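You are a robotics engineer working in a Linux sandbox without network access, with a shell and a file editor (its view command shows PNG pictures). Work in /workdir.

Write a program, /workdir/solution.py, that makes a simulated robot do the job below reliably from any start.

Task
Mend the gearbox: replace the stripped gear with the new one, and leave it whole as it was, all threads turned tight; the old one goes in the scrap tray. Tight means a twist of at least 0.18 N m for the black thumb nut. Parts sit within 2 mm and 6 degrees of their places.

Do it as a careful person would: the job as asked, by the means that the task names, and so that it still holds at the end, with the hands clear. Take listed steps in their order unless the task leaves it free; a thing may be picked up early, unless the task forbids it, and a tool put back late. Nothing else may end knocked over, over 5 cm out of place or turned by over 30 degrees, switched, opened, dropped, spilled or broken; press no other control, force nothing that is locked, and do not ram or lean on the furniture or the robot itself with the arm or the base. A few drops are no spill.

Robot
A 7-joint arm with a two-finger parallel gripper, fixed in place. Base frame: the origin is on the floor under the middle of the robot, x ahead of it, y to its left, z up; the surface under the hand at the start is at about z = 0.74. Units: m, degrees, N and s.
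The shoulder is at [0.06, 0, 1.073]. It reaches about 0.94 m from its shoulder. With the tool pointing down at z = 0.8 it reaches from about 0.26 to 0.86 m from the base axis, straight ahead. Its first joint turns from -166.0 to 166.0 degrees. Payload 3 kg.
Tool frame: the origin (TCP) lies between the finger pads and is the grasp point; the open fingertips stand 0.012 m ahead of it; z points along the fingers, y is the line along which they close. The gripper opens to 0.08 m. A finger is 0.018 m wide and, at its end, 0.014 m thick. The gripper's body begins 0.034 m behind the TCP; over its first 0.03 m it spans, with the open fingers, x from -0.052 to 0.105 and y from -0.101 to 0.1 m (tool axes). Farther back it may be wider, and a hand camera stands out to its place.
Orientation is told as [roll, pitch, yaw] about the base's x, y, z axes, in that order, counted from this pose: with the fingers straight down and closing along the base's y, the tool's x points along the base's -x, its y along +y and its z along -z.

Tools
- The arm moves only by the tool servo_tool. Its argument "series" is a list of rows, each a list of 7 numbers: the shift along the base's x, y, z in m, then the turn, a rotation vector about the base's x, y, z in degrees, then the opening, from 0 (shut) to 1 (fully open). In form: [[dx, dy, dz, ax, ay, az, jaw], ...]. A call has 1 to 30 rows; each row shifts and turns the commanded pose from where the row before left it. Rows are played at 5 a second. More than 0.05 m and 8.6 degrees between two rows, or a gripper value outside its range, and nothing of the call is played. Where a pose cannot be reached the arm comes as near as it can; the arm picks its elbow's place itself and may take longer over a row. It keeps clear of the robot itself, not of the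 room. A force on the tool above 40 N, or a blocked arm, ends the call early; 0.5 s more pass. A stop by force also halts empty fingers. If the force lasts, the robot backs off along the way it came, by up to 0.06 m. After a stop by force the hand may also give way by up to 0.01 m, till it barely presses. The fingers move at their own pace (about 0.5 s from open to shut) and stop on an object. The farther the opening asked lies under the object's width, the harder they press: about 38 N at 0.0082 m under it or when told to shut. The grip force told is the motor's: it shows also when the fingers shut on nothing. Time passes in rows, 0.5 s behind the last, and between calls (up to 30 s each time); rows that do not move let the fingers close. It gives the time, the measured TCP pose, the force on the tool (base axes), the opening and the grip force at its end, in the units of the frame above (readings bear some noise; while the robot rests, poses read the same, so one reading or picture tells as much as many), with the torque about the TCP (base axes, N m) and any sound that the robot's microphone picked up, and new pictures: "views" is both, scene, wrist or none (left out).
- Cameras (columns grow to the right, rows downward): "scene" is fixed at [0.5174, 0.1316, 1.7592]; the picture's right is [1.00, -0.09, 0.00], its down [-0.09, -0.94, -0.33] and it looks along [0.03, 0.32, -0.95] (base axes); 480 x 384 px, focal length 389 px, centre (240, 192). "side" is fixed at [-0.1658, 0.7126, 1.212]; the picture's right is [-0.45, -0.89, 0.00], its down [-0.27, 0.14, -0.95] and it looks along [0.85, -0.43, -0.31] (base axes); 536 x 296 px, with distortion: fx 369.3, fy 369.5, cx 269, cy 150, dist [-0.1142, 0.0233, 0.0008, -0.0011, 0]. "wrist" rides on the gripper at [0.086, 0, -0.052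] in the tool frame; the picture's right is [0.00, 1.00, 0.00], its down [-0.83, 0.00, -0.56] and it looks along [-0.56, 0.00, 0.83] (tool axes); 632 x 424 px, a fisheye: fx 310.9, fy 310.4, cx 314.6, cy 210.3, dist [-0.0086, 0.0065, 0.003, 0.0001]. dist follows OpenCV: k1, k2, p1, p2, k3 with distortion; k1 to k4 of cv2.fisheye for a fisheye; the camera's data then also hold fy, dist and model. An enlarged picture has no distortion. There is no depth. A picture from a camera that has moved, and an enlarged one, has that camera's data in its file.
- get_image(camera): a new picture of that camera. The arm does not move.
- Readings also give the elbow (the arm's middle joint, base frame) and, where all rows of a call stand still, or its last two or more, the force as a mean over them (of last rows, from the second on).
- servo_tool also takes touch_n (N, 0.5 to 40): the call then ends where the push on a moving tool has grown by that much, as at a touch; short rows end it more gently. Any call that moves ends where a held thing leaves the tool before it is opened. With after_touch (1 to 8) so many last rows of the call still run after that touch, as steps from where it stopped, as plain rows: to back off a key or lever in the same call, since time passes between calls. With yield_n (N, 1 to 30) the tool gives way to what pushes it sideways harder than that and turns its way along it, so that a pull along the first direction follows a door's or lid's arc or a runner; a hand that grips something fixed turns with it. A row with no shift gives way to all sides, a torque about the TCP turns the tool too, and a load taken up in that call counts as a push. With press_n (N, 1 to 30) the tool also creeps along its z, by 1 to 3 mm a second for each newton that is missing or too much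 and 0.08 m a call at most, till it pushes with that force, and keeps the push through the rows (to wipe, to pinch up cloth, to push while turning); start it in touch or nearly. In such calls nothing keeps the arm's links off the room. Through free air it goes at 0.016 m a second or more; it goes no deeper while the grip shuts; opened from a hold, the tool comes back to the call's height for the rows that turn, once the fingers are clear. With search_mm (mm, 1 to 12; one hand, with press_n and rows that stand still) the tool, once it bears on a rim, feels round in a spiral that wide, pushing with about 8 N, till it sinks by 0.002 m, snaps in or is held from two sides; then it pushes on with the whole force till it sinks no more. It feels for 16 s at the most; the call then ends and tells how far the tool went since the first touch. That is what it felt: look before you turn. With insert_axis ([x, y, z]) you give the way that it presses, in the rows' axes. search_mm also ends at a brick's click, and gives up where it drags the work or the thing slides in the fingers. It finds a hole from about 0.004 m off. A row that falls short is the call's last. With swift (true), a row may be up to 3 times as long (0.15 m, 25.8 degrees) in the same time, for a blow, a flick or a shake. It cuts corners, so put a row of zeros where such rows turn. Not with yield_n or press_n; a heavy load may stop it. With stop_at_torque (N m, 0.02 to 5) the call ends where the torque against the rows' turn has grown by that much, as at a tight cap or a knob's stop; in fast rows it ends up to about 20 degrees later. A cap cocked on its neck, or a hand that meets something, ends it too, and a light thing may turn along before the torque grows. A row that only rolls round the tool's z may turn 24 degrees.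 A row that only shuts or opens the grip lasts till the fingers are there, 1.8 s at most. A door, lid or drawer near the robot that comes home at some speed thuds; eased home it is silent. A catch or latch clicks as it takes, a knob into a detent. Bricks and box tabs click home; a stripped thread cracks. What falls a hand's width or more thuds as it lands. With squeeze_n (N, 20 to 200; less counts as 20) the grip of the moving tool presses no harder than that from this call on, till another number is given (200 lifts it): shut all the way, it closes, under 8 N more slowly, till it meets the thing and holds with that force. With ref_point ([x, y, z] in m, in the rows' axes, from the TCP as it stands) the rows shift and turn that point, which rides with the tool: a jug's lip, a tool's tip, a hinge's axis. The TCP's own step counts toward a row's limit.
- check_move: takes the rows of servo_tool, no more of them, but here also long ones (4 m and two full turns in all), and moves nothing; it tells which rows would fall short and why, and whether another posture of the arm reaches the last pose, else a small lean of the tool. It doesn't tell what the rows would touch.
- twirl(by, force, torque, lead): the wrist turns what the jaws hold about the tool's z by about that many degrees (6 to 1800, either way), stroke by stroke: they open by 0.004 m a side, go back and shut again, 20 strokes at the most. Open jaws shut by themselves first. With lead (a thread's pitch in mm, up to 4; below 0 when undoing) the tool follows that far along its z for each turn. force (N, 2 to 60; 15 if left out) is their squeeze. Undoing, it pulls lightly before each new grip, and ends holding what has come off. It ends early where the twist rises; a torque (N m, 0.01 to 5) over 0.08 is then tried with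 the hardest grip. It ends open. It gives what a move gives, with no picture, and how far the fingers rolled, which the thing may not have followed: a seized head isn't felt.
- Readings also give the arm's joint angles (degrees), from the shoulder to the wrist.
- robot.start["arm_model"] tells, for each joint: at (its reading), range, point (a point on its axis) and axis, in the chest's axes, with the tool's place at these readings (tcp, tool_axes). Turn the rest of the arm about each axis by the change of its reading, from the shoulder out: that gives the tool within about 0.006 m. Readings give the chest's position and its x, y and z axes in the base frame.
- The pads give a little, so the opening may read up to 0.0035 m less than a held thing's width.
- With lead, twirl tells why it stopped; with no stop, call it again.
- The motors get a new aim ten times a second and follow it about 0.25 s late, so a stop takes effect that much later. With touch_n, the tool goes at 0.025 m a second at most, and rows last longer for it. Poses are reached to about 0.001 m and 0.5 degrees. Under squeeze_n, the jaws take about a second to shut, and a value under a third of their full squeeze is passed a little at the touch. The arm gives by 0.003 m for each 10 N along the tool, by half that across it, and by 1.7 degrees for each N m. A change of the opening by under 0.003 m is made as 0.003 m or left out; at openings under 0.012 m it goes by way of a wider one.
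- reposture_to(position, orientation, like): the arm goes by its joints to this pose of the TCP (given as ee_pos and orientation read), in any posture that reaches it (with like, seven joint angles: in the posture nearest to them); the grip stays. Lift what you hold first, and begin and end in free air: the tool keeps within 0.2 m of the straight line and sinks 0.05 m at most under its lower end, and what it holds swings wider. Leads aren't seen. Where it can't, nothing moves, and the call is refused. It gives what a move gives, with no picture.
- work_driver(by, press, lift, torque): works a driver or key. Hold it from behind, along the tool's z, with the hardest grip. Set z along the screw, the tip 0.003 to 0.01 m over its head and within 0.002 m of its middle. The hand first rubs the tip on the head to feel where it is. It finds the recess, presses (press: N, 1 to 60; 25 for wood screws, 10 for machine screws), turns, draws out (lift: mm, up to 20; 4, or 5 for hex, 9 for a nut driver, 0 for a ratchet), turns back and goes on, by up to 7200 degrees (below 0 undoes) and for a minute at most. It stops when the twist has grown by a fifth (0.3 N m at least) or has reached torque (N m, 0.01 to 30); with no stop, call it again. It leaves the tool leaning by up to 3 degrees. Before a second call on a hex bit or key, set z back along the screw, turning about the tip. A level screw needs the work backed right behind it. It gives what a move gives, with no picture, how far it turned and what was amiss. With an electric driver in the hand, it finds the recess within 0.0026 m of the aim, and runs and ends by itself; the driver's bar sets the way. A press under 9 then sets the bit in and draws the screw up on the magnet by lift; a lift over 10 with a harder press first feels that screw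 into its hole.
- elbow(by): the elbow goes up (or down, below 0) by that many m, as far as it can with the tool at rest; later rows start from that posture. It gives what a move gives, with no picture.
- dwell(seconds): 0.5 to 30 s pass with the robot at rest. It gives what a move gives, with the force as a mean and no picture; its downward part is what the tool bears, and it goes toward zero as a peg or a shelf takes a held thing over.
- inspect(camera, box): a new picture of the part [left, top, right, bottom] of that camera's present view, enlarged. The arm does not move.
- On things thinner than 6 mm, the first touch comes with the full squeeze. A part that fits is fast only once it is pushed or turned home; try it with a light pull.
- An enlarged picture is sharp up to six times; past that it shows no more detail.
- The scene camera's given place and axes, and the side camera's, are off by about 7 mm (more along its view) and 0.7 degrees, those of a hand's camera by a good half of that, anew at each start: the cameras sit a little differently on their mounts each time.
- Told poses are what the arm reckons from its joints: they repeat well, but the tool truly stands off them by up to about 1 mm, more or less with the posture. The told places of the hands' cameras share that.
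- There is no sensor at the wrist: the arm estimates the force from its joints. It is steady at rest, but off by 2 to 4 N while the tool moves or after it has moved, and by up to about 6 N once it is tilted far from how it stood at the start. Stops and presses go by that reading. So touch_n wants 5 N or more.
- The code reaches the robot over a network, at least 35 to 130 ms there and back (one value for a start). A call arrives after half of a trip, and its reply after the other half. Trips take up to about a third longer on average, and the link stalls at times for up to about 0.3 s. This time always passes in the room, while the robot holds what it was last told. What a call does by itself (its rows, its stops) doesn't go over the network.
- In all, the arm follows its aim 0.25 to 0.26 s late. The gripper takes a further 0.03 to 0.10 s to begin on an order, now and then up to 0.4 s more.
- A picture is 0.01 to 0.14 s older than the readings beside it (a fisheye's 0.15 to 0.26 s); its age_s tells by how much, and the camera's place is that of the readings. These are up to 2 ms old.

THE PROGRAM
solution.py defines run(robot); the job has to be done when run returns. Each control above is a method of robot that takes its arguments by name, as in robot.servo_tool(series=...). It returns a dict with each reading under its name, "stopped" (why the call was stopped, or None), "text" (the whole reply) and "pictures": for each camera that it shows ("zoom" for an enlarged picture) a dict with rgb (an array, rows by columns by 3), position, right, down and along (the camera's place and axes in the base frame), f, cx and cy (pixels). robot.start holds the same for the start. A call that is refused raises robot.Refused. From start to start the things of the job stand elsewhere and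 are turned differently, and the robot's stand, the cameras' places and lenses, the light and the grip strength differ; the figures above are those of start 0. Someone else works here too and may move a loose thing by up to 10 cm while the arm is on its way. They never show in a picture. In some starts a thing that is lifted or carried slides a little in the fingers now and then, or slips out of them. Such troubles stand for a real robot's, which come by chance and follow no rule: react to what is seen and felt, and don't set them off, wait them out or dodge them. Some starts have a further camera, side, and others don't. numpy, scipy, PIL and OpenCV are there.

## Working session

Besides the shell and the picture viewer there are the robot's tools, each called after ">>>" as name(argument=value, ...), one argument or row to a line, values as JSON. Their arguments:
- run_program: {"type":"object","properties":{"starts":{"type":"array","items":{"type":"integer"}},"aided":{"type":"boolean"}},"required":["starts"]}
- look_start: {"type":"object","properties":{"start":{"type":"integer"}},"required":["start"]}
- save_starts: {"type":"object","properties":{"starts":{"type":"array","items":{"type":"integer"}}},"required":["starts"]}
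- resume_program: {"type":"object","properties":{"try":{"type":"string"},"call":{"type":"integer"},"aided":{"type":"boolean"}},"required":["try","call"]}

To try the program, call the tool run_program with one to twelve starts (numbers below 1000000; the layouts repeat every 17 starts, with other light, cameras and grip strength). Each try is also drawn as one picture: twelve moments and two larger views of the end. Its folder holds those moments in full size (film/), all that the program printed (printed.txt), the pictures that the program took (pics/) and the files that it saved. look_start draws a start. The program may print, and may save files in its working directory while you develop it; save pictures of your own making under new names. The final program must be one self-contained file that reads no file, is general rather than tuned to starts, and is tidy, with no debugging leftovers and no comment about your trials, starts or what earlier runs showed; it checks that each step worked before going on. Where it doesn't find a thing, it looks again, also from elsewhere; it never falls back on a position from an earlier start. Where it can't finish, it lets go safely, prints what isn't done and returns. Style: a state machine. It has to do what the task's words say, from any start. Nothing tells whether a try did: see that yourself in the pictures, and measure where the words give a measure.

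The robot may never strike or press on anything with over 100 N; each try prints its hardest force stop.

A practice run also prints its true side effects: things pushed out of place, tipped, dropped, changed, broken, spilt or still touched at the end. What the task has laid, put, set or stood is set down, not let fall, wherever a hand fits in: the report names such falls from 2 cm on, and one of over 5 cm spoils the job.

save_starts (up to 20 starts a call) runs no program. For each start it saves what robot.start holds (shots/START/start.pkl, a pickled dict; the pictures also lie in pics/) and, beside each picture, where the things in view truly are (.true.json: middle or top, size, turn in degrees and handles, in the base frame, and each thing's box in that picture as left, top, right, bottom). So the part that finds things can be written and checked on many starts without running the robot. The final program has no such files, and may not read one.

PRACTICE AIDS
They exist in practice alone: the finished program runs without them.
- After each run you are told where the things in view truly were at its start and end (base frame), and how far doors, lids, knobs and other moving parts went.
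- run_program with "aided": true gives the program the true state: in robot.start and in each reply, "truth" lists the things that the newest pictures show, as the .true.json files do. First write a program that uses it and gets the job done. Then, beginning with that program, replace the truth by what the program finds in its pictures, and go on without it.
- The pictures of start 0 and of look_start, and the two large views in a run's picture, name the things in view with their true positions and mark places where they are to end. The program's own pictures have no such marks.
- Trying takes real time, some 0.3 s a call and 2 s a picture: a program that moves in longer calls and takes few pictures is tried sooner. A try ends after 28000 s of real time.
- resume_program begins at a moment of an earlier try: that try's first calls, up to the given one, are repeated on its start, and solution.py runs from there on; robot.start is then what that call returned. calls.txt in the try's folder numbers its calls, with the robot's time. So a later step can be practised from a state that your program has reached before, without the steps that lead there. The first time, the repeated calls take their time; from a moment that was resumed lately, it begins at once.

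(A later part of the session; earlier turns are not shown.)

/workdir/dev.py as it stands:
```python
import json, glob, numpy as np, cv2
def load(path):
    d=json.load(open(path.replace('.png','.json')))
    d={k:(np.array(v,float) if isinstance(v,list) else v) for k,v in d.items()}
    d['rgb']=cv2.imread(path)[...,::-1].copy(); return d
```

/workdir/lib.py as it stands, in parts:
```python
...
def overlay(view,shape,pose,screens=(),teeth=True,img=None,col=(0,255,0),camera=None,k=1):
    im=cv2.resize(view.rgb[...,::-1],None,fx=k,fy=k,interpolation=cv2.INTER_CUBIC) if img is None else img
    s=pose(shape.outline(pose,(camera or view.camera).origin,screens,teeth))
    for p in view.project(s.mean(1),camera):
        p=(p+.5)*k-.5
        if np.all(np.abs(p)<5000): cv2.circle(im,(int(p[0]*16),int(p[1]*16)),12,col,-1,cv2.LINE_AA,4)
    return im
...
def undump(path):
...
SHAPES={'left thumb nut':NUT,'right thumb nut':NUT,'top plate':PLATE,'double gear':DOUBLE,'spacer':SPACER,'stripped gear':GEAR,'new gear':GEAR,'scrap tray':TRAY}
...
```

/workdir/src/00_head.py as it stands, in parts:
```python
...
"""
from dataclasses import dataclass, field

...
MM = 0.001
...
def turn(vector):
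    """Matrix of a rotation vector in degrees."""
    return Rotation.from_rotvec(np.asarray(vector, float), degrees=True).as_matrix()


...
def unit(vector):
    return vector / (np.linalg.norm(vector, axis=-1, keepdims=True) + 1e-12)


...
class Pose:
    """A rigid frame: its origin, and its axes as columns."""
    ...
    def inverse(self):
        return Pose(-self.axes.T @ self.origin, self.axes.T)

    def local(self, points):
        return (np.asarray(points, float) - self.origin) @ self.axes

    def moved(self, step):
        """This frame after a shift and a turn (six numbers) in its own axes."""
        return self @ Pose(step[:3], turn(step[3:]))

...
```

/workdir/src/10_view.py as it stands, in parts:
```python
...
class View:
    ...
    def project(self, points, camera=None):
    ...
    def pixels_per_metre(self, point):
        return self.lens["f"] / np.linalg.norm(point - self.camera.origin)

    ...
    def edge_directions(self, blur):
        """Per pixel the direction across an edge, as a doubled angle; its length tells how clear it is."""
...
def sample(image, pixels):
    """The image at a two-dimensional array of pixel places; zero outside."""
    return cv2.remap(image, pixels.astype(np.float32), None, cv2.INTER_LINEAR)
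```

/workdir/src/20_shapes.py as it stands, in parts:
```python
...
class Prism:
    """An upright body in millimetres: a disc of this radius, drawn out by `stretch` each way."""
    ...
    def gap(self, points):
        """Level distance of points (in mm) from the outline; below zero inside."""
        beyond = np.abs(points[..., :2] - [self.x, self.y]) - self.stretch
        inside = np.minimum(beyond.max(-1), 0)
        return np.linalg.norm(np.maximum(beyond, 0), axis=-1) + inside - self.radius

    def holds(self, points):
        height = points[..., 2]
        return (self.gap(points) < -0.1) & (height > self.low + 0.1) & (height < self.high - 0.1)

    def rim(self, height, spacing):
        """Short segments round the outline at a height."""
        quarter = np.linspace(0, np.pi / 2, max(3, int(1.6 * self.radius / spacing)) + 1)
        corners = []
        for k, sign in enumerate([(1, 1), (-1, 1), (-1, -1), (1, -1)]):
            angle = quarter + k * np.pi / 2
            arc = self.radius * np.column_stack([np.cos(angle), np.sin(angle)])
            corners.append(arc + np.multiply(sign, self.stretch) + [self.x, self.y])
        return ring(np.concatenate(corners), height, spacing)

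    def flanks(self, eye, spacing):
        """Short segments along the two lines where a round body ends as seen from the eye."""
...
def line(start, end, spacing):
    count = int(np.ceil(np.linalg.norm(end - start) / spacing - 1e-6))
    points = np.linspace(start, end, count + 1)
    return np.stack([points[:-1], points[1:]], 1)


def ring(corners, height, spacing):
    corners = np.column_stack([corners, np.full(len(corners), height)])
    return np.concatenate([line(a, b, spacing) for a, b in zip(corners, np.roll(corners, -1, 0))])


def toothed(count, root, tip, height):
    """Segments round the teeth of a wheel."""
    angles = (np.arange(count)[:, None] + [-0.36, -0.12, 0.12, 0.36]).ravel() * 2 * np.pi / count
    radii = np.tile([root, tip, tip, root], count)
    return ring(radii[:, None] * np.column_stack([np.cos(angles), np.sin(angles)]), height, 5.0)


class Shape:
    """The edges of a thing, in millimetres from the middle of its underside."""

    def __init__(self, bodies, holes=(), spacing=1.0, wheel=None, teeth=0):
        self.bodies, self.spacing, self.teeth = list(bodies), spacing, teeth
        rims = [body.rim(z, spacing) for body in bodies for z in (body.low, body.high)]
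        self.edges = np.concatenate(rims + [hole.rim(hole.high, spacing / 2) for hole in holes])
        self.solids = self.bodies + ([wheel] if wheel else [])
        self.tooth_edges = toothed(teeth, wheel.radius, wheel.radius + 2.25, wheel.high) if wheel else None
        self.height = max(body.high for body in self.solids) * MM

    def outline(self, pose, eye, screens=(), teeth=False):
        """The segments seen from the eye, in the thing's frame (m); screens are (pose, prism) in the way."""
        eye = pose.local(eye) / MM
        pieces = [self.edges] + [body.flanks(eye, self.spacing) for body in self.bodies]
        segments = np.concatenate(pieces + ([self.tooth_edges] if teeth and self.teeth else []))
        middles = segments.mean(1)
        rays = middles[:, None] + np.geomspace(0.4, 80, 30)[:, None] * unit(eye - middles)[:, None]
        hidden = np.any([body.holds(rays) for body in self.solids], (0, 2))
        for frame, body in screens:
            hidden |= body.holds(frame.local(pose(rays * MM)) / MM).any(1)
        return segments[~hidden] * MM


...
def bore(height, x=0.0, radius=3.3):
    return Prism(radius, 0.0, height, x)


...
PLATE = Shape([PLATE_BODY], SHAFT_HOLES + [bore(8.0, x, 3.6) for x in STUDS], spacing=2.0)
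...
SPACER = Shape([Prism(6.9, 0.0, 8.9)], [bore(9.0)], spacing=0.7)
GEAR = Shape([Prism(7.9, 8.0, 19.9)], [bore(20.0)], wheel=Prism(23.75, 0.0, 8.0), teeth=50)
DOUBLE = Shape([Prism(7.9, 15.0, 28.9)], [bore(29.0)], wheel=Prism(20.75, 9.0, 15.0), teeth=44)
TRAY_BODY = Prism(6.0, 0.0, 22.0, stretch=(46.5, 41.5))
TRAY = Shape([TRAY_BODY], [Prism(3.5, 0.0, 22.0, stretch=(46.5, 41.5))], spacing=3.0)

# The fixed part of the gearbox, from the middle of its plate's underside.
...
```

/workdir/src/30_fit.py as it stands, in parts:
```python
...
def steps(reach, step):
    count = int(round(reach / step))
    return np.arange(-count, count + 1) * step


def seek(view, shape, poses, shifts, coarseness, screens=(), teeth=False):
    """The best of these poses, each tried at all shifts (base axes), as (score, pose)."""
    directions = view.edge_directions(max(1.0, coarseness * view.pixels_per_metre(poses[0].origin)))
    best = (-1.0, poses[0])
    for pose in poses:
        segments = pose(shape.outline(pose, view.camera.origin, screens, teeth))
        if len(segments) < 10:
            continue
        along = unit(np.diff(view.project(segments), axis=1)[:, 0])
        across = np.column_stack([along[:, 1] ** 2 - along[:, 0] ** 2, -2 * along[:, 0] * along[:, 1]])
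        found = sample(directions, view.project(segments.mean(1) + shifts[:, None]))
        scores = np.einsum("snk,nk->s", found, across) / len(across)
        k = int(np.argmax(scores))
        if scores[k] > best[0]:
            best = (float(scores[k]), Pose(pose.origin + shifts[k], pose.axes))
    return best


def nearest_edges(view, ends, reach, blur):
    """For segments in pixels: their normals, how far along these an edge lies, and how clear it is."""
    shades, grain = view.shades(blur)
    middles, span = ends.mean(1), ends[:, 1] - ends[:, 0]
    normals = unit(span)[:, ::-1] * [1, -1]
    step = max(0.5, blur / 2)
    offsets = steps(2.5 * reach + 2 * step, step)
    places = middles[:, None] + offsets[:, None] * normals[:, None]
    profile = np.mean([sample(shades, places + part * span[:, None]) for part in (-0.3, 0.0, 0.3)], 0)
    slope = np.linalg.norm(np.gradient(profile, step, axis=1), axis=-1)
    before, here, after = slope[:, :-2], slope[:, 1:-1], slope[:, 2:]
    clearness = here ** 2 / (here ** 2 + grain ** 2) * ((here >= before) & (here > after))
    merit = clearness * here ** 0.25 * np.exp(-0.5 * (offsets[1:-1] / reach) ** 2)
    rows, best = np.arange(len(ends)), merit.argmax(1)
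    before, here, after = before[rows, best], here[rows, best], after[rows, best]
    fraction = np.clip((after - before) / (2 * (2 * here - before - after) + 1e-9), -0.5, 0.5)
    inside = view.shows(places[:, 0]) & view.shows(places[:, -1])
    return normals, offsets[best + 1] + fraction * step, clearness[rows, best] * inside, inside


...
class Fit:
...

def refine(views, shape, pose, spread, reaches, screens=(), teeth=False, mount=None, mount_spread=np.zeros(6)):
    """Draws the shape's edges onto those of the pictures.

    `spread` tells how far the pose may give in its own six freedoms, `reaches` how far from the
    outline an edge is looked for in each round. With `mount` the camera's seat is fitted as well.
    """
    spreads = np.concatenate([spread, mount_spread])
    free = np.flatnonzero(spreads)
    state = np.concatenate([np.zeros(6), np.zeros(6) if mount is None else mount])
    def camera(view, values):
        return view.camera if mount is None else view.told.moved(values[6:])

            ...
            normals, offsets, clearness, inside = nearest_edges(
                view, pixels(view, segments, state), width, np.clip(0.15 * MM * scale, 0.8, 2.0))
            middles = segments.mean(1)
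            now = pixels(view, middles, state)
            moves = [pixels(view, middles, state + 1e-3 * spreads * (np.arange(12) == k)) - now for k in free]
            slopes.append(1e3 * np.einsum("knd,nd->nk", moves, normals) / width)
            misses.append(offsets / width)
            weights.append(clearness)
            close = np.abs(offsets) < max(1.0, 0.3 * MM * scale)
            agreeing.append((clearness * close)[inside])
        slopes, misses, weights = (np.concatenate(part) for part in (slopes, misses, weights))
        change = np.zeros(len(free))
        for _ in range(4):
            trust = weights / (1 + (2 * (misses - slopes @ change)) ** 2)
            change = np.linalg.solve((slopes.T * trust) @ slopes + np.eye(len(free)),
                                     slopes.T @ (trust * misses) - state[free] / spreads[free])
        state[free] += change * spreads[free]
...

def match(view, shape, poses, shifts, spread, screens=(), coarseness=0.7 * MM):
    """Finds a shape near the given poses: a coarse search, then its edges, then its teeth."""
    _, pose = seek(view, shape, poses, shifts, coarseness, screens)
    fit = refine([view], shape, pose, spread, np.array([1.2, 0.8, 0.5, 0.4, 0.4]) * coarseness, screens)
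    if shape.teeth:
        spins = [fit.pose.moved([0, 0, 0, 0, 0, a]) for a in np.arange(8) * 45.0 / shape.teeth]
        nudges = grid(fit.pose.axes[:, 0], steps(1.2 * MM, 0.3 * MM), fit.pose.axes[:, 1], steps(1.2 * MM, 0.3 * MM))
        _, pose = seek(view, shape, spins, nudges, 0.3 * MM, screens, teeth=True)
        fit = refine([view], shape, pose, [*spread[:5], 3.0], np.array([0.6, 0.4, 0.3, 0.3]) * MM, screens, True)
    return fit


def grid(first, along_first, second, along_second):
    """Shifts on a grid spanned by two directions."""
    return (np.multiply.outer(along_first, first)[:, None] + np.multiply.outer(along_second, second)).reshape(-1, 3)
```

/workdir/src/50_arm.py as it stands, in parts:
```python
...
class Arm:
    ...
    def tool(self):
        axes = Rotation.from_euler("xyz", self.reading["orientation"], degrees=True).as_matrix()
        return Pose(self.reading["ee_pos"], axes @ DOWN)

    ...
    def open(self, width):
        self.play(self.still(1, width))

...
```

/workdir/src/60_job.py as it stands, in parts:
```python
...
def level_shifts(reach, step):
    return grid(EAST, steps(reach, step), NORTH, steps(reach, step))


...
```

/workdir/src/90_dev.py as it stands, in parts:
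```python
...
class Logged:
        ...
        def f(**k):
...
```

View /workdir/tmp/m.png

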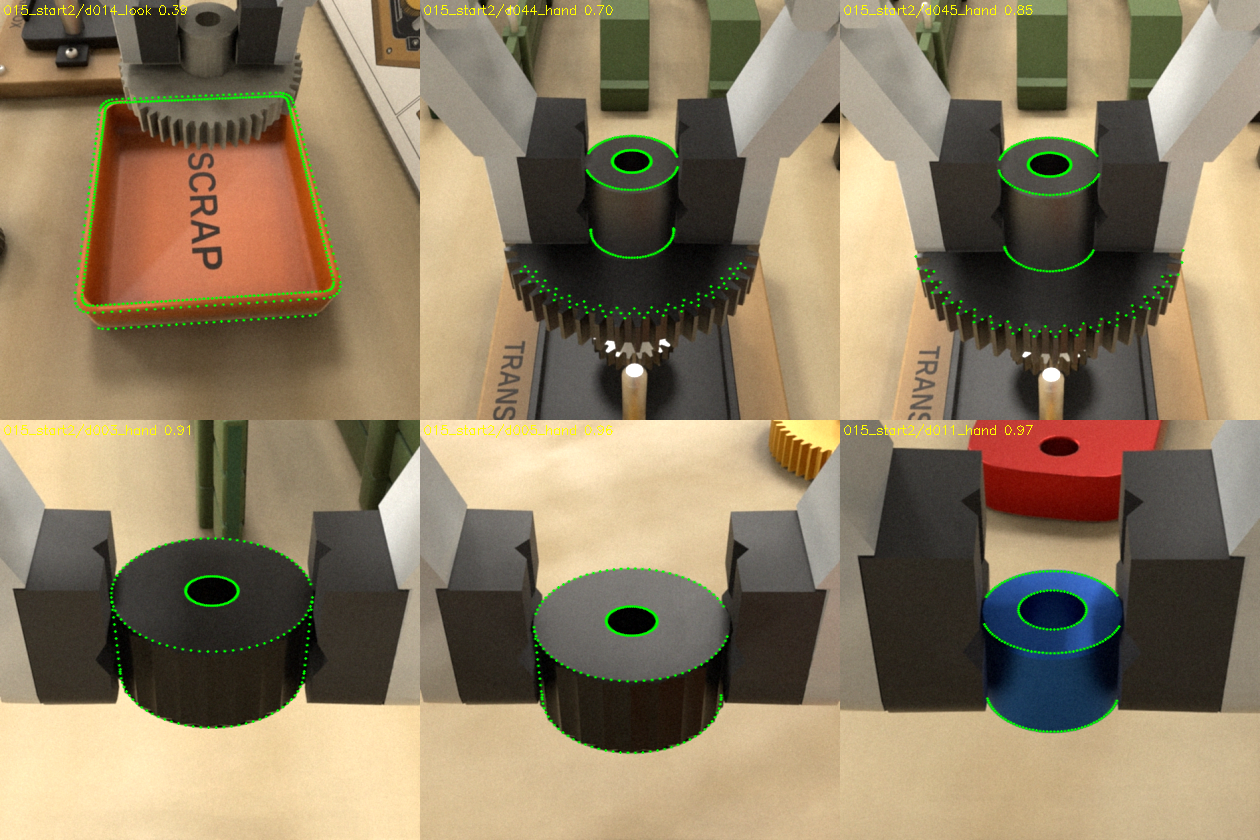

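```bash
cd /workdir; python3 - <<'E'
import re
p='src/20_shapes.py'; s=open(p).read()
old=s[s.index("    def holds(self, points):"):s.index("    def rim(self")]
new='''    def holds(self, points):
        height = points[..., 2]
        return (self.gap(points) < -0.1) & (height > self.low + 0.1) & (height < self.high - 0.1)

    def hides(self, points, eye):
        """Whether the lines from points to the eye (all in mm) pass through the body."""
        rays = eye - points
        ends = (np.array([self.low + 0.1, self.high - 0.1]) - points[:, 2:]) / (rays[:, 2:] + 1e-9)
        first, last = np.clip(np.sort(ends, 1), 0, 1).T
        nearest = np.sum(([self.x, self.y] - points[:, :2]) * rays[:, :2], 1) / (np.sum(rays[:, :2] ** 2, 1) + 1e-9)
        parts = np.column_stack([np.clip(nearest, first, last), np.linspace(first, last, 5).T])
        return (last > first) & np.any(self.gap(points[:, None] + parts[..., None] * rays[:, None]) < -0.1, 1)

'''
s=s.replace(old,new)
old=s[s.index("        eye = pose.local(eye) / MM\n"):s.index("        return segments[~hidden] * MM")]
new='''        own_eye = pose.local(eye) / MM
        pieces = [self.edges] + [body.flanks(own_eye, self.spacing) for body in self.bodies]
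        segments = np.concatenate(pieces + ([self.tooth_edges] if teeth and self.teeth else []))
        middles = segments.mean(1)
        hidden = np.any([body.hides(middles, own_eye) for body in self.solids], 0)
        for frame, body in screens:
            hidden |= body.hides(frame.local(pose(middles * MM)) / MM, frame.local(eye) / MM)
'''
s=s.replace(old,new)
open(p,'w').write(s)
E
cat > tmp/t10.py <<'E'
import sys; sys.path.insert(0,'/workdir')
from lib import *
import itertools
ds=[undump('/workdir/runs/015_start2/d%03d_look.pkl'%k) for k in (14,17,27,33)]
res=[]
for L,W,R,t in itertools.product((101,102,103,104),(91,92,93,94),(5,8),(1.6,2.2)):
    b=Prism(R,21.0,22.0,stretch=(L/2-R,W/2-R))
    sh=Shape([],[b,Prism(R-t,0,22.0,stretch=b.stretch)],spacing=4.0,wheel=b)
    q=[refine([d['view']],sh,d['fit'].pose,[.004,.004,0,0,0,2],np.array([1.5,1,.7,.5,.5])*MM,d['screens']) for d in ds[:2]]
    res.append((np.mean([f.quality for f in q]),L,W,R,t,q[0].pose.origin,q[0].pose.yaw))
for r in sorted(res,key=lambda r:-r[0])[:8]: print(r)
E
python3 tmp/t10.py; python3 - <<'E'
import json,glob
for s in (2,3,5):
    for t in json.load(open(glob.glob('/workdir/shots/%d/pics/*scene.true.json'%s)[0])):
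        if 'tray' in str(t)[:60]: print(t)
E
```

```text
Traceback (most recent call last):
  File "/workdir/tmp/t10.py", line 8, in <module>
    sh=Shape([],[b,Prism(R-t,0,22.0,stretch=b.stretch)],spacing=4.0,wheel=b)
  File "/workdir/src/20_shapes.py", line 79, in __init__
    self.tooth_edges = toothed(teeth, wheel.radius, wheel.radius + 2.25, wheel.high) if wheel else None
                       ~~~~~~~^^^^^^^^^^^^^^^^^^^^^^^^^^^^^^^^^^^^^^^^^^^^^^^^^^^^^^
  File "/workdir/src/20_shapes.py", line 68, in toothed
    return ring(radii[:, None] * np.column_stack([np.cos(angles), np.sin(angles)]), height, 5.0)
  File "/workdir/src/20_shapes.py", line 61, in ring
    return np.concatenate([line(a, b, spacing) for a, b in zip(corners, np.roll(corners, -1, 0))])
           ~~~~~~~~~~~~~~^^^^^^^^^^^^^^^^^^^^^^^^^^^^^^^^^^^^^^^^^^^^^^^^^^^^^^^^^^^^^^^^^^^^^^^^^
ValueError: need at least one array to concatenate
```

```bash
cd /workdir; sed -i 's/sh=Shape(.*/sh=Shape([b],[b,Prism(R-t,0,22.0,stretch=b.stretch)],spacing=4.0); sh.edges=np.concatenate([b.rim(22.0,4.0),Prism(R-t,0,22.0,stretch=b.stretch).rim(22.0,4.0)])/' tmp/t10.py; python3 tmp/t10.py; grep -h -A12 '"scrap tray"' shots/2/pics/*scene.true.json | tr -d ' \n' | cut -c1-400
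```

```text
(np.float64(0.6238491936533892), 104, 94, 8, 2.2, array([0.2978, 0.7092, 0.7399]), 179.75420794837905)
(np.float64(0.5942869989597441), 104, 94, 5, 2.2, array([0.2977, 0.7092, 0.7399]), 179.76323827950853)
(np.float64(0.5661134906533323), 103, 94, 8, 2.2, array([0.2982, 0.7092, 0.7399]), 179.75866306730794)
(np.float64(0.5616369591507337), 104, 92, 5, 2.2, array([0.2977, 0.7102, 0.7399]), 179.69379262380951)
(np.float64(0.5577338509258551), 103, 94, 5, 2.2, array([0.2982, 0.7092, 0.7399]), 179.74531136052153)
(np.float64(0.552873768794089), 104, 92, 8, 2.2, array([0.2978, 0.7103, 0.7399]), 179.69299151081378)
(np.float64(0.5384998775112918), 103, 92, 5, 2.2, array([0.2982, 0.7102, 0.7399]), 179.68415708774634)
(np.float64(0.5278041200656304), 104, 93, 8, 1.6, array([0.2973, 0.709 , 0.7399]), 179.7369933046966)
{"time_s":0.0,"things":[{"name":"newgear","centre":[0.165,0.524,0.75],"size":[0.049,0.047,0.02],"yaw":72.0,"tilt":0,"foot_top_z":[0.74,0.76],"box":[212,264,241,292]},{"name":"doublegear","centre":[0.108,0.64,0.774],"size":[0.043,0.042,0.029],"yaw":0.0,"tilt":0,"foot_top_z":[0.76,0.789],"box":[196,212,217,221]},{"name":"inputpinion","centre":[0.074,0.64,0.774],"size":[0.023,0.022,0.029],"yaw":0.0,"
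```

```bash
cd /workdir; python3 - <<'E'
p='src/30_fit.py'; s=open(p).read()
old=s[s.index("def seek("):s.index("def nearest_edges")]
new='''def agreement(view, directions, segments, shifts):
    """For each shift, how well segments (base frame) lie along the picture's edges."""
    if len(segments) < 10:
        return np.zeros(len(shifts))
    along = unit(np.diff(view.project(segments), axis=1)[:, 0])
    across = np.column_stack([along[:, 1] ** 2 - along[:, 0] ** 2, -2 * along[:, 0] * along[:, 1]])
    found = sample(directions, view.project(segments.mean(1) + shifts[:, None]))
    return np.einsum("snk,nk->s", found, across) / len(across)


def seek(view, shape, poses, shifts, coarseness, screens=()):
    """The best of these poses, each tried at all shifts; a wheel's teeth decide among the likely ones."""
    directions = view.edge_directions(max(1.0, coarseness * view.pixels_per_metre(poses[0].origin)))

    def scores(pose, offsets, teeth=False):
        return agreement(view, directions, pose(shape.outline(pose, view.camera.origin, screens, teeth)), offsets)

    found = []
    for pose in poses:
        plain = scores(pose, shifts)
        likely = shifts[np.argsort(-plain)[:80]]
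        first = Pose(pose.origin + likely[0], pose.axes)
        if not shape.teeth:
            found.append((plain.max(), first))
        for spin in np.arange(6 * bool(shape.teeth)) * 60.0 / max(shape.teeth, 1):
            spun = first.moved([0, 0, 0, 0, 0, spin])
            with_teeth = scores(spun, likely - likely[0], True)
            found.append((with_teeth.max(), Pose(pose.origin + likely[with_teeth.argmax()], spun.axes)))
    return max(found, key=lambda pair: pair[0])[1]


'''
s=s.replace(old,new)
old=s[s.index("def match("):s.index("def grid(")]
new='''def match(view, shape, poses, shifts, spread, screens=(), coarseness=0.7 * MM):
    """Finds a shape near the given poses: a coarse search, then its edges."""
    pose = seek(view, shape, poses, shifts, coarseness, screens)
    spread = [*spread[:5], 3.0 if shape.teeth else spread[5]]
    reaches = np.array([0.8, 0.6, 0.5, 0.4, 0.4] if shape.teeth else [1.2, 0.8, 0.5, 0.4, 0.4]) * coarseness
    return refine([view], shape, pose, spread, reaches, screens, teeth=True)


'''
s=s.replace(old,new)
open(p,'w').write(s)
E
cat > tmp/t11.py <<'E'
import sys; sys.path.insert(0,'/workdir')
from lib import *
import glob,time
for p in sorted(glob.glob('/workdir/runs/015_start2/d*_hand.pkl')):
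    d=undump(p); sh=SHAPES[d['shape']]; tool=d['tool']; held=tool.inverse()@d['guess']; rnd=sh is not PLATE
    t=time.time()
    tilts = steps(12.0, 4.0) if rnd else steps(8.0, 1.0)
    poses = [tool @ Pose(axes=turn([0, tilt, 0])) @ held for tilt in tilts]
    shifts = grid(tool.axes[:, 0], steps(0.01, 0.7 * MM), tool.axes[:, 2], steps(0.01, 0.7 * MM))
    f=match(d['view'],sh,poses,shifts,[0.004,0.001,0.004,0.7,4.0,0.7*(not rnd)],d['screens'])
    a=tool.inverse()@d['fit'].pose; b=tool.inverse()@f.pose
    print(p[-13:],d['shape'][:12].ljust(12),np.round(a.origin/MM,1),round(np.degrees(a.axes[0,2]),1),round(d['fit'].quality,2),'->',np.round(b.origin/MM,1),round(np.degrees(b.axes[0,2]),1),round(f.quality,2),'%.1fs'%(time.time()-t))
for p in sorted(glob.glob('/workdir/runs/015_start2/d*_look.pkl')):
    d=undump(p); sh=SHAPES[d['shape']]
    if not sh.teeth: continue
    t=time.time()
    f=match(d['view'],sh,[d['guess']],level_shifts(.012,.0007),[0.004,0.004,0,0,0,0],d['screens'])
    print(p[-13:],d['shape'][:12].ljust(12),np.round((f.pose.origin-d['fit'].pose.origin)/MM,1),round(d['fit'].quality,2),'->',round(f.quality,2),'%.1fs'%(time.time()-t))
E
python3 tmp/t11.py
```

```text
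d003_hand.pkl left thumb n [-2.6 -0.1 14.1] -0.3 0.91 -> [-2.7 -0.1 14.1] -0.3 0.93 0.2s
d005_hand.pkl right thumb  [-1.6 -0.2 18.3] -1.0 0.96 -> [-1.7 -0.2 18.4] -1.0 0.96 0.2s
d007_hand.pkl top plate    [-0.2  0.1 14.3] 0.7 0.71 -> [-0.2  0.1 14.3] 0.7 0.72 0.5s
d009_hand.pkl double gear  [ 0.4  0.3 29.2] -1.5 0.82 -> [ 0.4  0.3 29.2] -1.5 0.82 0.5s
d011_hand.pkl spacer       [-2.3 -0.1 14.3] -1.3 0.97 -> [-2.3 -0.1 14.3] -1.3 0.97 0.2s
d013_hand.pkl stripped gea [ 0.5 -0.  21.6] -0.9 0.75 -> [ 0.5 -0.  21.6] -0.9 0.74 0.4s
d016_hand.pkl stripped gea [ 0.   0.3 22. ] -0.9 0.7 -> [ 0.3  0.2 21.8] -0.9 0.74 0.4s
d019_hand.pkl stripped gea [ 0.3 -0.3 24.8] -0.6 0.76 -> [ 0.7 -0.3 24.6] -1.0 0.74 0.4s
d023_hand.pkl stripped gea [-0.9  0.5 21.2] -0.4 0.62 -> [ 1.3  0.3 20. ] -0.7 0.74 0.4s
d026_hand.pkl stripped gea [ 1.5  0.2 20.2] -0.8 0.75 -> [ 1.8  0.2 20.1] -1.0 0.75 0.4s
d029_hand.pkl stripped gea [ 1.1 -0.1 20.2] -0.6 0.76 -> [ 1.4 -0.1 20.1] -0.7 0.74 0.4s
d032_hand.pkl stripped gea [ 1.6  0.1 26.3] -0.8 0.74 -> [ 1.7  0.1 26.2] -1.0 0.76 0.4s
d038_hand.pkl new gear     [ 0.9  0.2 21.6] -0.8 0.84 -> [ 0.9  0.2 21.6] -0.8 0.83 0.4s
d041_hand.pkl spacer       [-0.9  0.  13.2] -1.5 0.95 -> [-0.9  0.  13.2] -1.5 0.95 0.2s
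d044_hand.pkl double gear  [-4.1 -0.1 30.4] 0.7 0.7 -> [-8.4  0.  32.4] 2.3 0.61 0.5s
d045_hand.pkl double gear  [ 1.7 -0.1 27.2] -0.7 0.85 -> [-17.4  -0.2  35.5] 9.3 0.44 0.5s
d048_hand.pkl top plate    [ 0.5 -0.3 13.9] 0.2 0.71 -> [ 0.5 -0.3 13.9] 0.2 0.7 0.5s
d051_hand.pkl right thumb  [ 0.8  0.3 13.4] -0.2 0.92 -> [ 0.8  0.3 13.4] -0.2 0.92 0.2s
d055_hand.pkl left thumb n [ 0.1  0.1 13.4] -0.3 0.91 -> [ 0.1  0.1 13.4] -0.3 0.91 0.2s
d008_look.pkl double gear  [ 0. -0.  0.] 0.82 -> 0.84 0.2s
d012_look.pkl stripped gea [0. 0. 0.] 0.68 -> 0.69 0.1s
d022_look.pkl stripped gea [0. 0. 0.] 0.64 -> 0.65 0.2s
d034_look.pkl stripped gea [ 0. -0.  0.] 0.61 -> 0.59 0.1s
d035_look.pkl new gear     [0. 0. 0.] 0.7 -> 0.69 0.2s
d037_look.pkl new gear     [-0.1 -0.1  0. ] 0.66 -> 0.7 0.2s
d039_look.pkl new gear     [-1.5 -0.1 -1.7] 0.84 -> 0.68 0.2s
d043_look.pkl double gear  [ 0.1 -0.1  0. ] 0.73 -> 0.76 0.2s
d046_look.pkl double gear  [-1.3  0.  -1.8] 0.81 -> 0.68 0.2s
```

```bash
cd /workdir; cat > tmp/t12.py <<'E'
import sys; sys.path.insert(0,'/workdir')
from lib import *
d=undump('/workdir/runs/015_start2/d044_hand.pkl'); v=d['view']
print(v.rgb.shape, v.pixels_per_metre(d['guess'].origin))
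D=v.edge_directions(0.7*MM*v.pixels_per_metre(d['guess'].origin))
hsv=np.dstack([(np.degrees(np.arctan2(D[...,1],D[...,0]))%360)/2,np.full(D.shape[:2],255),np.clip(np.linalg.norm(D,axis=-1)*255,0,255)]).astype(np.uint8)
a=cv2.cvtColor(hsv,cv2.COLOR_HSV2BGR)
im=(255*(v.rgb[...,::-1]/255.)**0.5).astype(np.uint8)
im=overlay(v,DOUBLE,d['guess'],d['screens'],img=im.copy())
cv2.imwrite('/workdir/tmp/m.png',np.hstack([im[::-1,::-1],a[::-1,::-1]]))
E
python3 tmp/t12.py
```

```text
(632, 632, 3) 7169.251263006193
```

View /workdir/tmp/m.png

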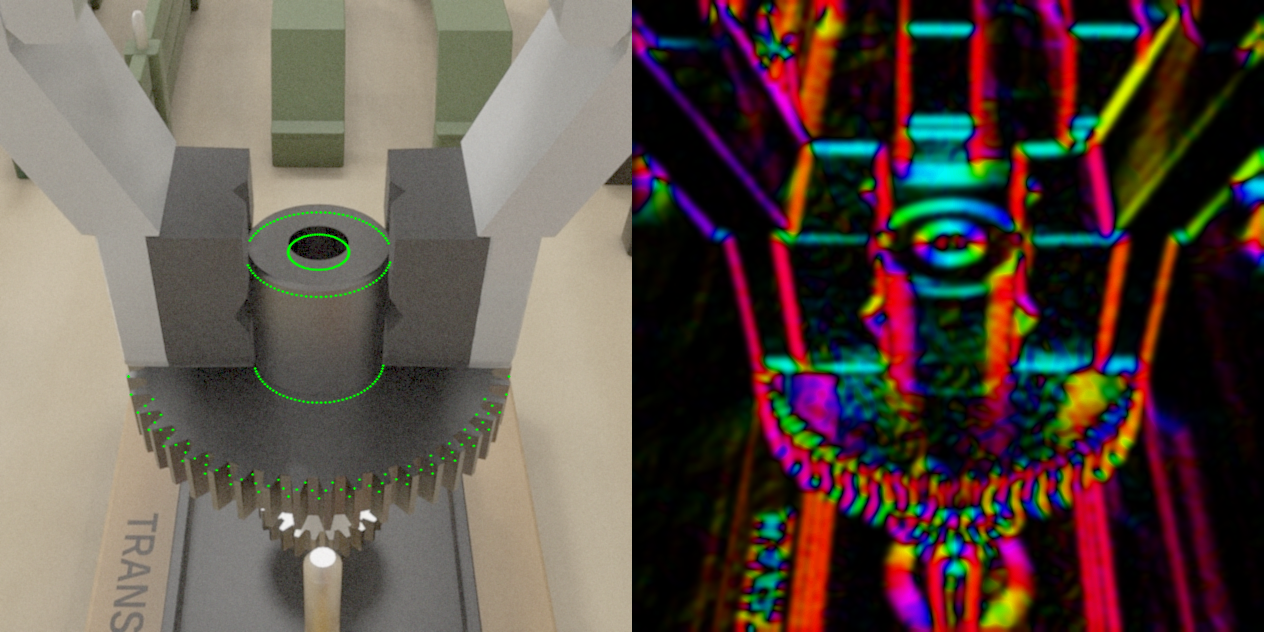

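```bash
cd /workdir; python3 - <<'E'
p='src/30_fit.py'; s=open(p).read()
old=s[s.index("def agreement("):s.index("def nearest_edges")]
new='''def seek(view, shape, poses, shifts, coarseness, screens=(), teeth=False):
    """The best of these poses, each tried at all shifts (base axes), as (score, pose)."""
    directions = view.edge_directions(max(1.0, coarseness * view.pixels_per_metre(poses[0].origin)))
    best = (-1.0, poses[0])
    for pose in poses:
        segments = pose(shape.outline(pose, view.camera.origin, screens, teeth))
        if len(segments) < 10:
            continue
        along = unit(np.diff(view.project(segments), axis=1)[:, 0])
        across = np.column_stack([along[:, 1] ** 2 - along[:, 0] ** 2, -2 * along[:, 0] * along[:, 1]])
        found = sample(directions, view.project(segments.mean(1) + shifts[:, None]))
        scores = np.einsum("snk,nk->s", found, across) / len(across)
        k = int(np.argmax(scores))
        if scores[k] > best[0]:
            best = (float(scores[k]), Pose(pose.origin + shifts[k], pose.axes))
    return best


'''
s=s.replace(old,new)
old=s[s.index("def match("):s.index("def grid(")]
new='''def match(view, shape, poses, shifts, spread, screens=(), coarseness=0.7 * MM):
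    """Finds a shape near the given poses: a coarse search, then its edges, then its teeth."""
    _, pose = seek(view, shape, poses, shifts, coarseness, screens)
    fit = refine([view], shape, pose, spread, np.array([1.2, 0.8, 0.5, 0.4, 0.4]) * coarseness, screens)
    if not shape.teeth:
        return fit
    top, (ahead, across, _) = Pose([0, 0, shape.height]), fit.pose.axes.T
    if spread[2]:       # a hub tells its distance only roughly
        nudges = grid(unit(fit.pose(top.origin) - view.camera.origin), steps(0.011, 0.5 * MM), across, np.zeros(1))
    else:
        nudges = grid(ahead, steps(1.2 * MM, 0.3 * MM), across, steps(1.2 * MM, 0.3 * MM))
    poses = [fit.pose @ top @ Pose(axes=turn([0, tilt, 0]) @ turn([0, 0, spin])) @ top.inverse()
             for tilt in steps(1.5 * spread[4], 1.5) for spin in np.arange(7) * 360.0 / 7 / shape.teeth]
    _, pose = seek(view, shape, poses, nudges, 0.3 * MM, screens, teeth=True)
    return refine([view], shape, pose, [*spread[:5], 3.0], np.array([0.6, 0.4, 0.3, 0.3]) * MM, screens, True)


'''
s=s.replace(old,new)
open(p,'w').write(s)
p='src/20_shapes.py'; s=open(p).read()
old=s[s.index("def toothed("):s.index("class Shape:")]
new='''def toothed(count, wheel):
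    """Segments round the teeth on a wheel's upper face, and down their tips."""
    angles = (np.arange(count)[:, None] + [-0.36, -0.12, 0.12, 0.36]).ravel() * 2 * np.pi / count
    radii = wheel.radius + np.tile([0.0, 2.25, 2.25, 0.0], count)
    corners = radii[:, None] * np.column_stack([np.cos(angles), np.sin(angles)])
    tips = [line(np.append(tip, wheel.low), np.append(tip, wheel.high), 3.0) for tip in corners[radii > wheel.radius]]
    return np.concatenate([ring(corners, wheel.high, 5.0)] + tips)


'''
s=s.replace(old,new)
s=s.replace("toothed(teeth, wheel.radius, wheel.radius + 2.25, wheel.high)","toothed(teeth, wheel)")
open(p,'w').write(s)
E
python3 tmp/t11.py | grep gea
```

```text
d009_hand.pkl double gear  [ 0.4  0.3 29.2] -1.5 0.82 -> [ 0.2  0.2 29.3] -1.4 0.87 0.8s
d013_hand.pkl stripped gea [ 0.5 -0.  21.6] -0.9 0.75 -> [ 0.5 -0.  21.6] -1.0 0.68 0.8s
d016_hand.pkl stripped gea [ 0.   0.3 22. ] -0.9 0.7 -> [ 0.4  0.3 21.7] -1.0 0.7 0.9s
d019_hand.pkl stripped gea [ 0.3 -0.3 24.8] -0.6 0.76 -> [ 0.1 -0.3 24.9] -0.6 0.7 0.9s
d023_hand.pkl stripped gea [-0.9  0.5 21.2] -0.4 0.62 -> [ 1.2  0.3 20. ] -0.6 0.68 0.9s
d026_hand.pkl stripped gea [ 1.5  0.2 20.2] -0.8 0.75 -> [ 1.4  0.2 20.3] -0.8 0.69 0.9s
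d029_hand.pkl stripped gea [ 1.1 -0.1 20.2] -0.6 0.76 -> [ 1.3 -0.1 20.2] -0.7 0.7 0.9s
d032_hand.pkl stripped gea [ 1.6  0.1 26.3] -0.8 0.74 -> [ 1.3  0.  26.4] -0.6 0.7 0.9s
d038_hand.pkl new gear     [ 0.9  0.2 21.6] -0.8 0.84 -> [ 0.9  0.2 21.6] -0.8 0.82 0.9s
d044_hand.pkl double gear  [-4.1 -0.1 30.4] 0.7 0.7 -> [ 1.7 -0.1 27.4] -1.1 0.84 0.9s
d045_hand.pkl double gear  [ 1.7 -0.1 27.2] -0.7 0.85 -> [ 1.5 -0.  27.3] -0.5 0.85 1.0s
d008_look.pkl double gear  [ 0.1 -0.   0. ] 0.82 -> 0.82 0.3s
d012_look.pkl stripped gea [2.9 0.1 0. ] 0.68 -> 0.32 0.3s
d022_look.pkl stripped gea [0.  0.1 0. ] 0.64 -> 0.56 0.3s
d034_look.pkl stripped gea [0.1 0.1 0. ] 0.61 -> 0.52 0.3s
d035_look.pkl new gear     [0.1 0.  0. ] 0.7 -> 0.71 0.3s
d037_look.pkl new gear     [ 0.  -0.1  0. ] 0.66 -> 0.67 0.3s
d039_look.pkl new gear     [-1.3 -0.1 -1.7] 0.84 -> 0.64 0.3s
d043_look.pkl double gear  [ 0.1 -0.1  0. ] 0.73 -> 0.75 0.3s
d046_look.pkl double gear  [-1.2 -0.  -1.8] 0.81 -> 0.66 0.3s
```

```bash
cd /workdir; cat > tmp/t12.py <<'E'
import sys; sys.path.insert(0,'/workdir')
from lib import *
d=undump('/workdir/runs/015_start2/d012_look.pkl'); v=d['view']
_,p=seek(v,GEAR,[d['guess']],level_shifts(.012,.0007),.0007,d['screens'])
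print((p.origin-d['guess'].origin)/MM)
D=v.edge_directions(0.7*MM*v.pixels_per_metre(d['guess'].origin))
hsv=np.dstack([(np.degrees(np.arctan2(D[...,1],D[...,0]))%360)/2,np.full(D.shape[:2],255),np.clip(np.linalg.norm(D,axis=-1)*255,0,255)]).astype(np.uint8)
a=cv2.cvtColor(hsv,cv2.COLOR_HSV2BGR)
im=(255*(v.rgb[...,::-1]/255.)**0.7).astype(np.uint8)
im=overlay(v,GEAR,p,d['screens'],img=im.copy(),teeth=False)
cv2.imwrite('/workdir/tmp/m.png',np.hstack([im[::-1,::-1],a[::-1,::-1]]))
E
python3 tmp/t12.py
```

```text
[4.2 0.  0. ]
```

View /workdir/tmp/m.png

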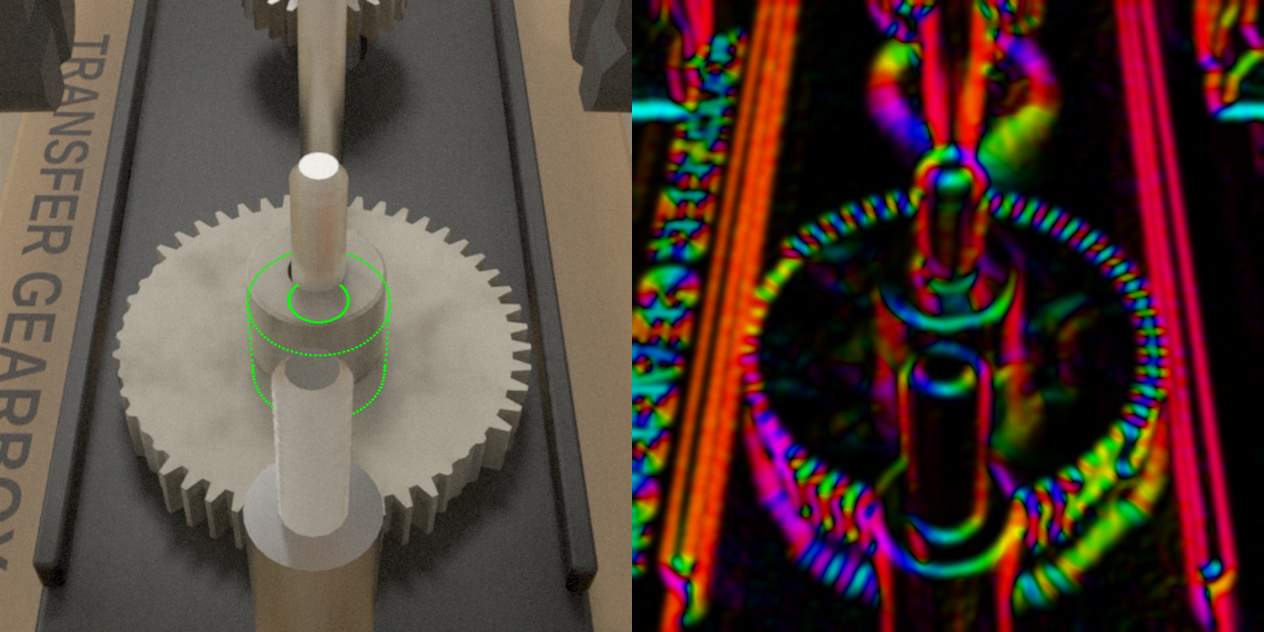

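```bash
cd /workdir; python3 - <<'E'
p='src/20_shapes.py'; s=open(p).read()
old=s[s.index("class Shape:"):s.index("STUDS = ")]
new='''class Shape:
    """The edges of a thing, in millimetres from the middle of its underside."""

    teeth = 0

    def __init__(self, bodies, holes=(), spacing=1.0, edgeless=()):
        self.bodies, self.solids, self.spacing = list(bodies), [*bodies, *edgeless], spacing
        rims = [body.rim(z, spacing) for body in bodies for z in (body.low, body.high)]
        self.edges = np.concatenate(rims + [hole.rim(hole.high, spacing / 2) for hole in holes])
        self.height = max(body.high for body in self.solids) * MM
        self.smooth = self

    def outline(self, pose, eye, screens=()):
        """The segments seen from the eye, in the thing's frame (m); screens are (pose, prism) in the way."""
        own_eye = pose.local(eye) / MM
        segments = np.concatenate([self.edges] + [body.flanks(own_eye, self.spacing) for body in self.bodies])
        middles = segments.mean(1)
        hidden = np.any([body.hides(middles, own_eye) for body in self.solids], 0)
        for frame, body in screens:
            hidden |= body.hides(frame.local(pose(middles * MM)) / MM, frame.local(eye) / MM)
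        return segments[~hidden] * MM


class Gear(Shape):
    """A hub on a toothed wheel; `hub` has the hub's edges alone, `smooth` takes the wheels for plain discs."""

    def __init__(self, hub, wheel, teeth, pinions=()):
        holes = [bore(hub.high + 0.1)]
        super().__init__([hub], holes, edgeless=[wheel, *pinions])
        self.teeth, self.edges = teeth, np.concatenate([self.edges, toothed(teeth, wheel)])
        self.hub = Shape([hub], holes, edgeless=[wheel])
        self.smooth = Shape([hub] + [replace(disc, radius=disc.radius + 1.4) for disc in (wheel, *pinions)], holes, 1.5)


'''
s=s.replace(old,new)
s=s.replace('''GEAR = Shape([Prism(7.9, 8.0, 19.9)], [bore(20.0)], wheel=Prism(23.75, 0.0, 8.0), teeth=50)
DOUBLE = Shape([Prism(7.9, 15.0, 28.9)], [bore(29.0)], wheel=Prism(20.75, 9.0, 15.0), teeth=44)
TRAY_BODY = Prism(6.0, 0.0, 22.0, stretch=(46.5, 41.5))
TRAY = Shape([TRAY_BODY], [Prism(3.5, 0.0, 22.0, stretch=(46.5, 41.5))], spacing=3.0)
''','''GEAR = Gear(Prism(7.9, 8.0, 19.9), Prism(23.75, 0.0, 8.0), 50)
DOUBLE = Gear(Prism(7.9, 15.0, 28.9), Prism(20.75, 9.0, 15.0), 44, [Prism(8.5, 0.0, 9.0)])
TRAY_BODY = Prism(8.0, 0.0, 22.0, stretch=(44.0, 39.0))
TRAY = Shape([], [TRAY_BODY], spacing=6.0, edgeless=[TRAY_BODY])
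''')
s=s.replace('''    def holds(self, points):
        height = points[..., 2]
        return (self.gap(points) < -0.1) & (height > self.low + 0.1) & (height < self.high - 0.1)

''','')
open(p,'w').write(s)
p='src/00_head.py'; s=open(p).read()
s=s.replace("import dataclass, field","import dataclass, field, replace"); open(p,'w').write(s)
p='src/30_fit.py'; s=open(p).read()
s=s.replace("coarseness, screens=(), teeth=False):","coarseness, screens=()):").replace("view.camera.origin, screens, teeth))","view.camera.origin, screens))")
s=s.replace("screens=(), teeth=False, mount=None","screens=(), mount=None").replace(".origin, screens, teeth)",".origin, screens)")
old=s[s.index("def match("):s.index("def grid(")]
new='''def match(view, shape, poses, shifts, spread, screens=(), coarseness=0.7 * MM):
    """Finds a shape near the given poses: a coarse search, then its edges, then its teeth."""
    _, pose = seek(view, shape.smooth, poses, shifts, 1.6 * MM if shape.teeth else coarseness, screens)
    reaches = np.array([1.2, 0.8, 0.5, 0.4, 0.4]) * coarseness
    if not shape.teeth:
        return refine([view], shape, pose, spread, reaches, screens)
    pose = refine([view], shape.hub, pose, spread, reaches, screens).pose
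    top, (ahead, across, _) = Pose([0, 0, shape.height]), pose.axes.T
    if spread[2]:       # a hub tells its distance only roughly
        nudges = np.multiply.outer(steps(0.011, 0.5 * MM), unit(pose(top.origin) - view.camera.origin))
    else:
        nudges = grid(ahead, steps(1.5 * MM, 0.3 * MM), across, steps(1.5 * MM, 0.3 * MM))
    poses = [pose @ top @ Pose(axes=turn([0, tilt, 0]) @ turn([0, 0, spin])) @ top.inverse()
             for tilt in steps(1.5 * spread[4], 1.5) for spin in np.arange(7) * 360.0 / 7 / shape.teeth]
    _, pose = seek(view, shape, poses, nudges, 0.3 * MM, screens)
    return refine([view], shape, pose, [*spread[:5], 3.0], np.array([0.6, 0.4, 0.3, 0.3]) * MM, screens)


'''
s=s.replace(old,new)
open(p,'w').write(s)
p='lib.py'; s=open(p).read()
s=s.replace("origin,screens,teeth))","origin,screens))"); open(p,'w').write(s)
E
python3 tmp/t11.py | grep gea; cat > tmp/t13.py <<'E'
import sys; sys.path.insert(0,'/workdir')
from lib import *
for k in (14,17,20,24,27,30,33):
    d=undump('/workdir/runs/015_start2/d%03d_look.pkl'%k)
    f=match(d['view'],TRAY,[d['guess'].moved([0,0,0,0,0,a]) for a in steps(8,1.5)],level_shifts(.02,.0012),[.004,.004,0,0,0,2],d['screens'],.0012)
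    print(f.pose.origin,f.quality)
E
python3 tmp/t13.py
```

```text
d009_hand.pkl double gear  [ 0.4  0.3 29.2] -1.5 0.82 -> [ 0.2  0.2 29.3] -1.4 0.87 1.0s
d013_hand.pkl stripped gea [ 0.5 -0.  21.6] -0.9 0.75 -> [ 0.5 -0.  21.6] -1.0 0.68 1.0s
d016_hand.pkl stripped gea [ 0.   0.3 22. ] -0.9 0.7 -> [ 0.5  0.3 21.7] -1.0 0.7 1.0s
d019_hand.pkl stripped gea [ 0.3 -0.3 24.8] -0.6 0.76 -> [ 0.1 -0.3 24.9] -0.6 0.7 1.0s
d023_hand.pkl stripped gea [-0.9  0.5 21.2] -0.4 0.62 -> [ 1.2  0.3 20. ] -0.6 0.68 1.0s
d026_hand.pkl stripped gea [ 1.5  0.2 20.2] -0.8 0.75 -> [ 1.4  0.2 20.3] -0.7 0.7 1.0s
d029_hand.pkl stripped gea [ 1.1 -0.1 20.2] -0.6 0.76 -> [ 1.3 -0.1 20.2] -0.7 0.7 1.0s
d032_hand.pkl stripped gea [ 1.6  0.1 26.3] -0.8 0.74 -> [ 1.3  0.  26.4] -0.6 0.7 0.9s
d038_hand.pkl new gear     [ 0.9  0.2 21.6] -0.8 0.84 -> [ 0.9  0.2 21.6] -0.8 0.82 0.9s
d044_hand.pkl double gear  [-4.1 -0.1 30.4] 0.7 0.7 -> [ 1.7 -0.1 27.5] -1.2 0.84 1.0s
d045_hand.pkl double gear  [ 1.7 -0.1 27.2] -0.7 0.85 -> [ 1.5 -0.1 27.3] -0.6 0.85 1.0s
d008_look.pkl double gear  [ 0.1 -0.   0. ] 0.82 -> 0.82 0.3s
d012_look.pkl stripped gea [0.1 0.  0. ] 0.68 -> 0.63 0.3s
d022_look.pkl stripped gea [0.  0.1 0. ] 0.64 -> 0.56 0.3s
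d034_look.pkl stripped gea [0.1 0.1 0. ] 0.61 -> 0.51 0.3s
d035_look.pkl new gear     [0.1 0.  0. ] 0.7 -> 0.71 0.3s
d037_look.pkl new gear     [-0.  -0.1  0. ] 0.66 -> 0.66 0.3s
d039_look.pkl new gear     [-1.3 -0.1 -1.7] 0.84 -> 0.64 0.3s
d043_look.pkl double gear  [ 0.1 -0.1  0. ] 0.73 -> 0.73 0.3s
d046_look.pkl double gear  [-1.2  0.  -1.8] 0.81 -> 0.67 0.3s
[0.2969 0.7111 0.7399] 0.3989632861763726
[0.2978 0.7092 0.7399] 0.6309965246485304
[0.2972 0.7108 0.7399] 0.2809449053503693
[0.2969 0.7106 0.7399] 0.3842944570989602
[0.2988 0.7108 0.7399] 0.3197666063110604
[0.2986 0.7109 0.7399] 0.3485776828174049
[0.2987 0.7104 0.7399] 0.37829395424394874
```

```bash
cd /workdir; sed -i 's/close = np.abs(offsets) < max(1.0, 0.3 \* MM \* scale)/close = np.abs(offsets) < width/' src/30_fit.py; cat > tmp/t13.py <<'E'
import sys; sys.path.insert(0,'/workdir')
from lib import *
ds=[undump('/workdir/runs/015_start2/d%03d_look.pkl'%k) for k in (14,17,20,24,27,30,33)]
for L,W,R in [(104,94,8),(103,93,6),(102,92,6),(103,92,6),(102,93,6),(104,92,6)]:
  b=Prism(R,0,22.,stretch=(L/2-R,W/2-R)); T=Shape([],[b],6.0,[b])
  print(L,W,R,[round(match(d['view'],T,[d['guess'].moved([0,0,0,0,0,a]) for a in steps(8,2)],level_shifts(.02,.002),[.004,.004,0,0,0,2],d['screens'],.0025).quality,2) for d in ds],
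   [round(match(d['view'],T,[d['guess'].moved([.04,0,0,0,0,a]) for a in steps(8,2)],level_shifts(.02,.002),[.004,.004,0,0,0,2],d['screens'],.0025).quality,2) for d in ds[:2]],
   [round(match(d['view'],T,[d['guess'].moved([0,.04,0,0,0,a]) for a in steps(8,2)],level_shifts(.02,.002),[.004,.004,0,0,0,2],d['screens'],.0025).quality,2) for d in ds[:2]])
E
python3 tmp/t13.py
```

```text
104 94 8 [0.51, 0.56, 0.61, 0.79, 0.79, 0.74, 0.74] [0.41, 0.4] [0.48, 0.45]
103 93 6 [0.85, 0.84, 0.86, 0.86, 0.85, 0.84, 0.87] [0.62, 0.61] [0.54, 0.53]
102 92 6 [0.85, 0.85, 0.79, 0.82, 0.83, 0.79, 0.83] [0.6, 0.57] [0.56, 0.51]
103 92 6 [0.85, 0.86, 0.87, 0.83, 0.83, 0.8, 0.83] [0.59, 0.61] [0.48, 0.46]
102 93 6 [0.85, 0.84, 0.82, 0.86, 0.85, 0.84, 0.84] [0.61, 0.58] [0.53, 0.51]
104 92 6 [0.84, 0.78, 0.86, 0.7, 0.69, 0.71, 0.76] [0.6, 0.6] [0.52, 0.49]
```

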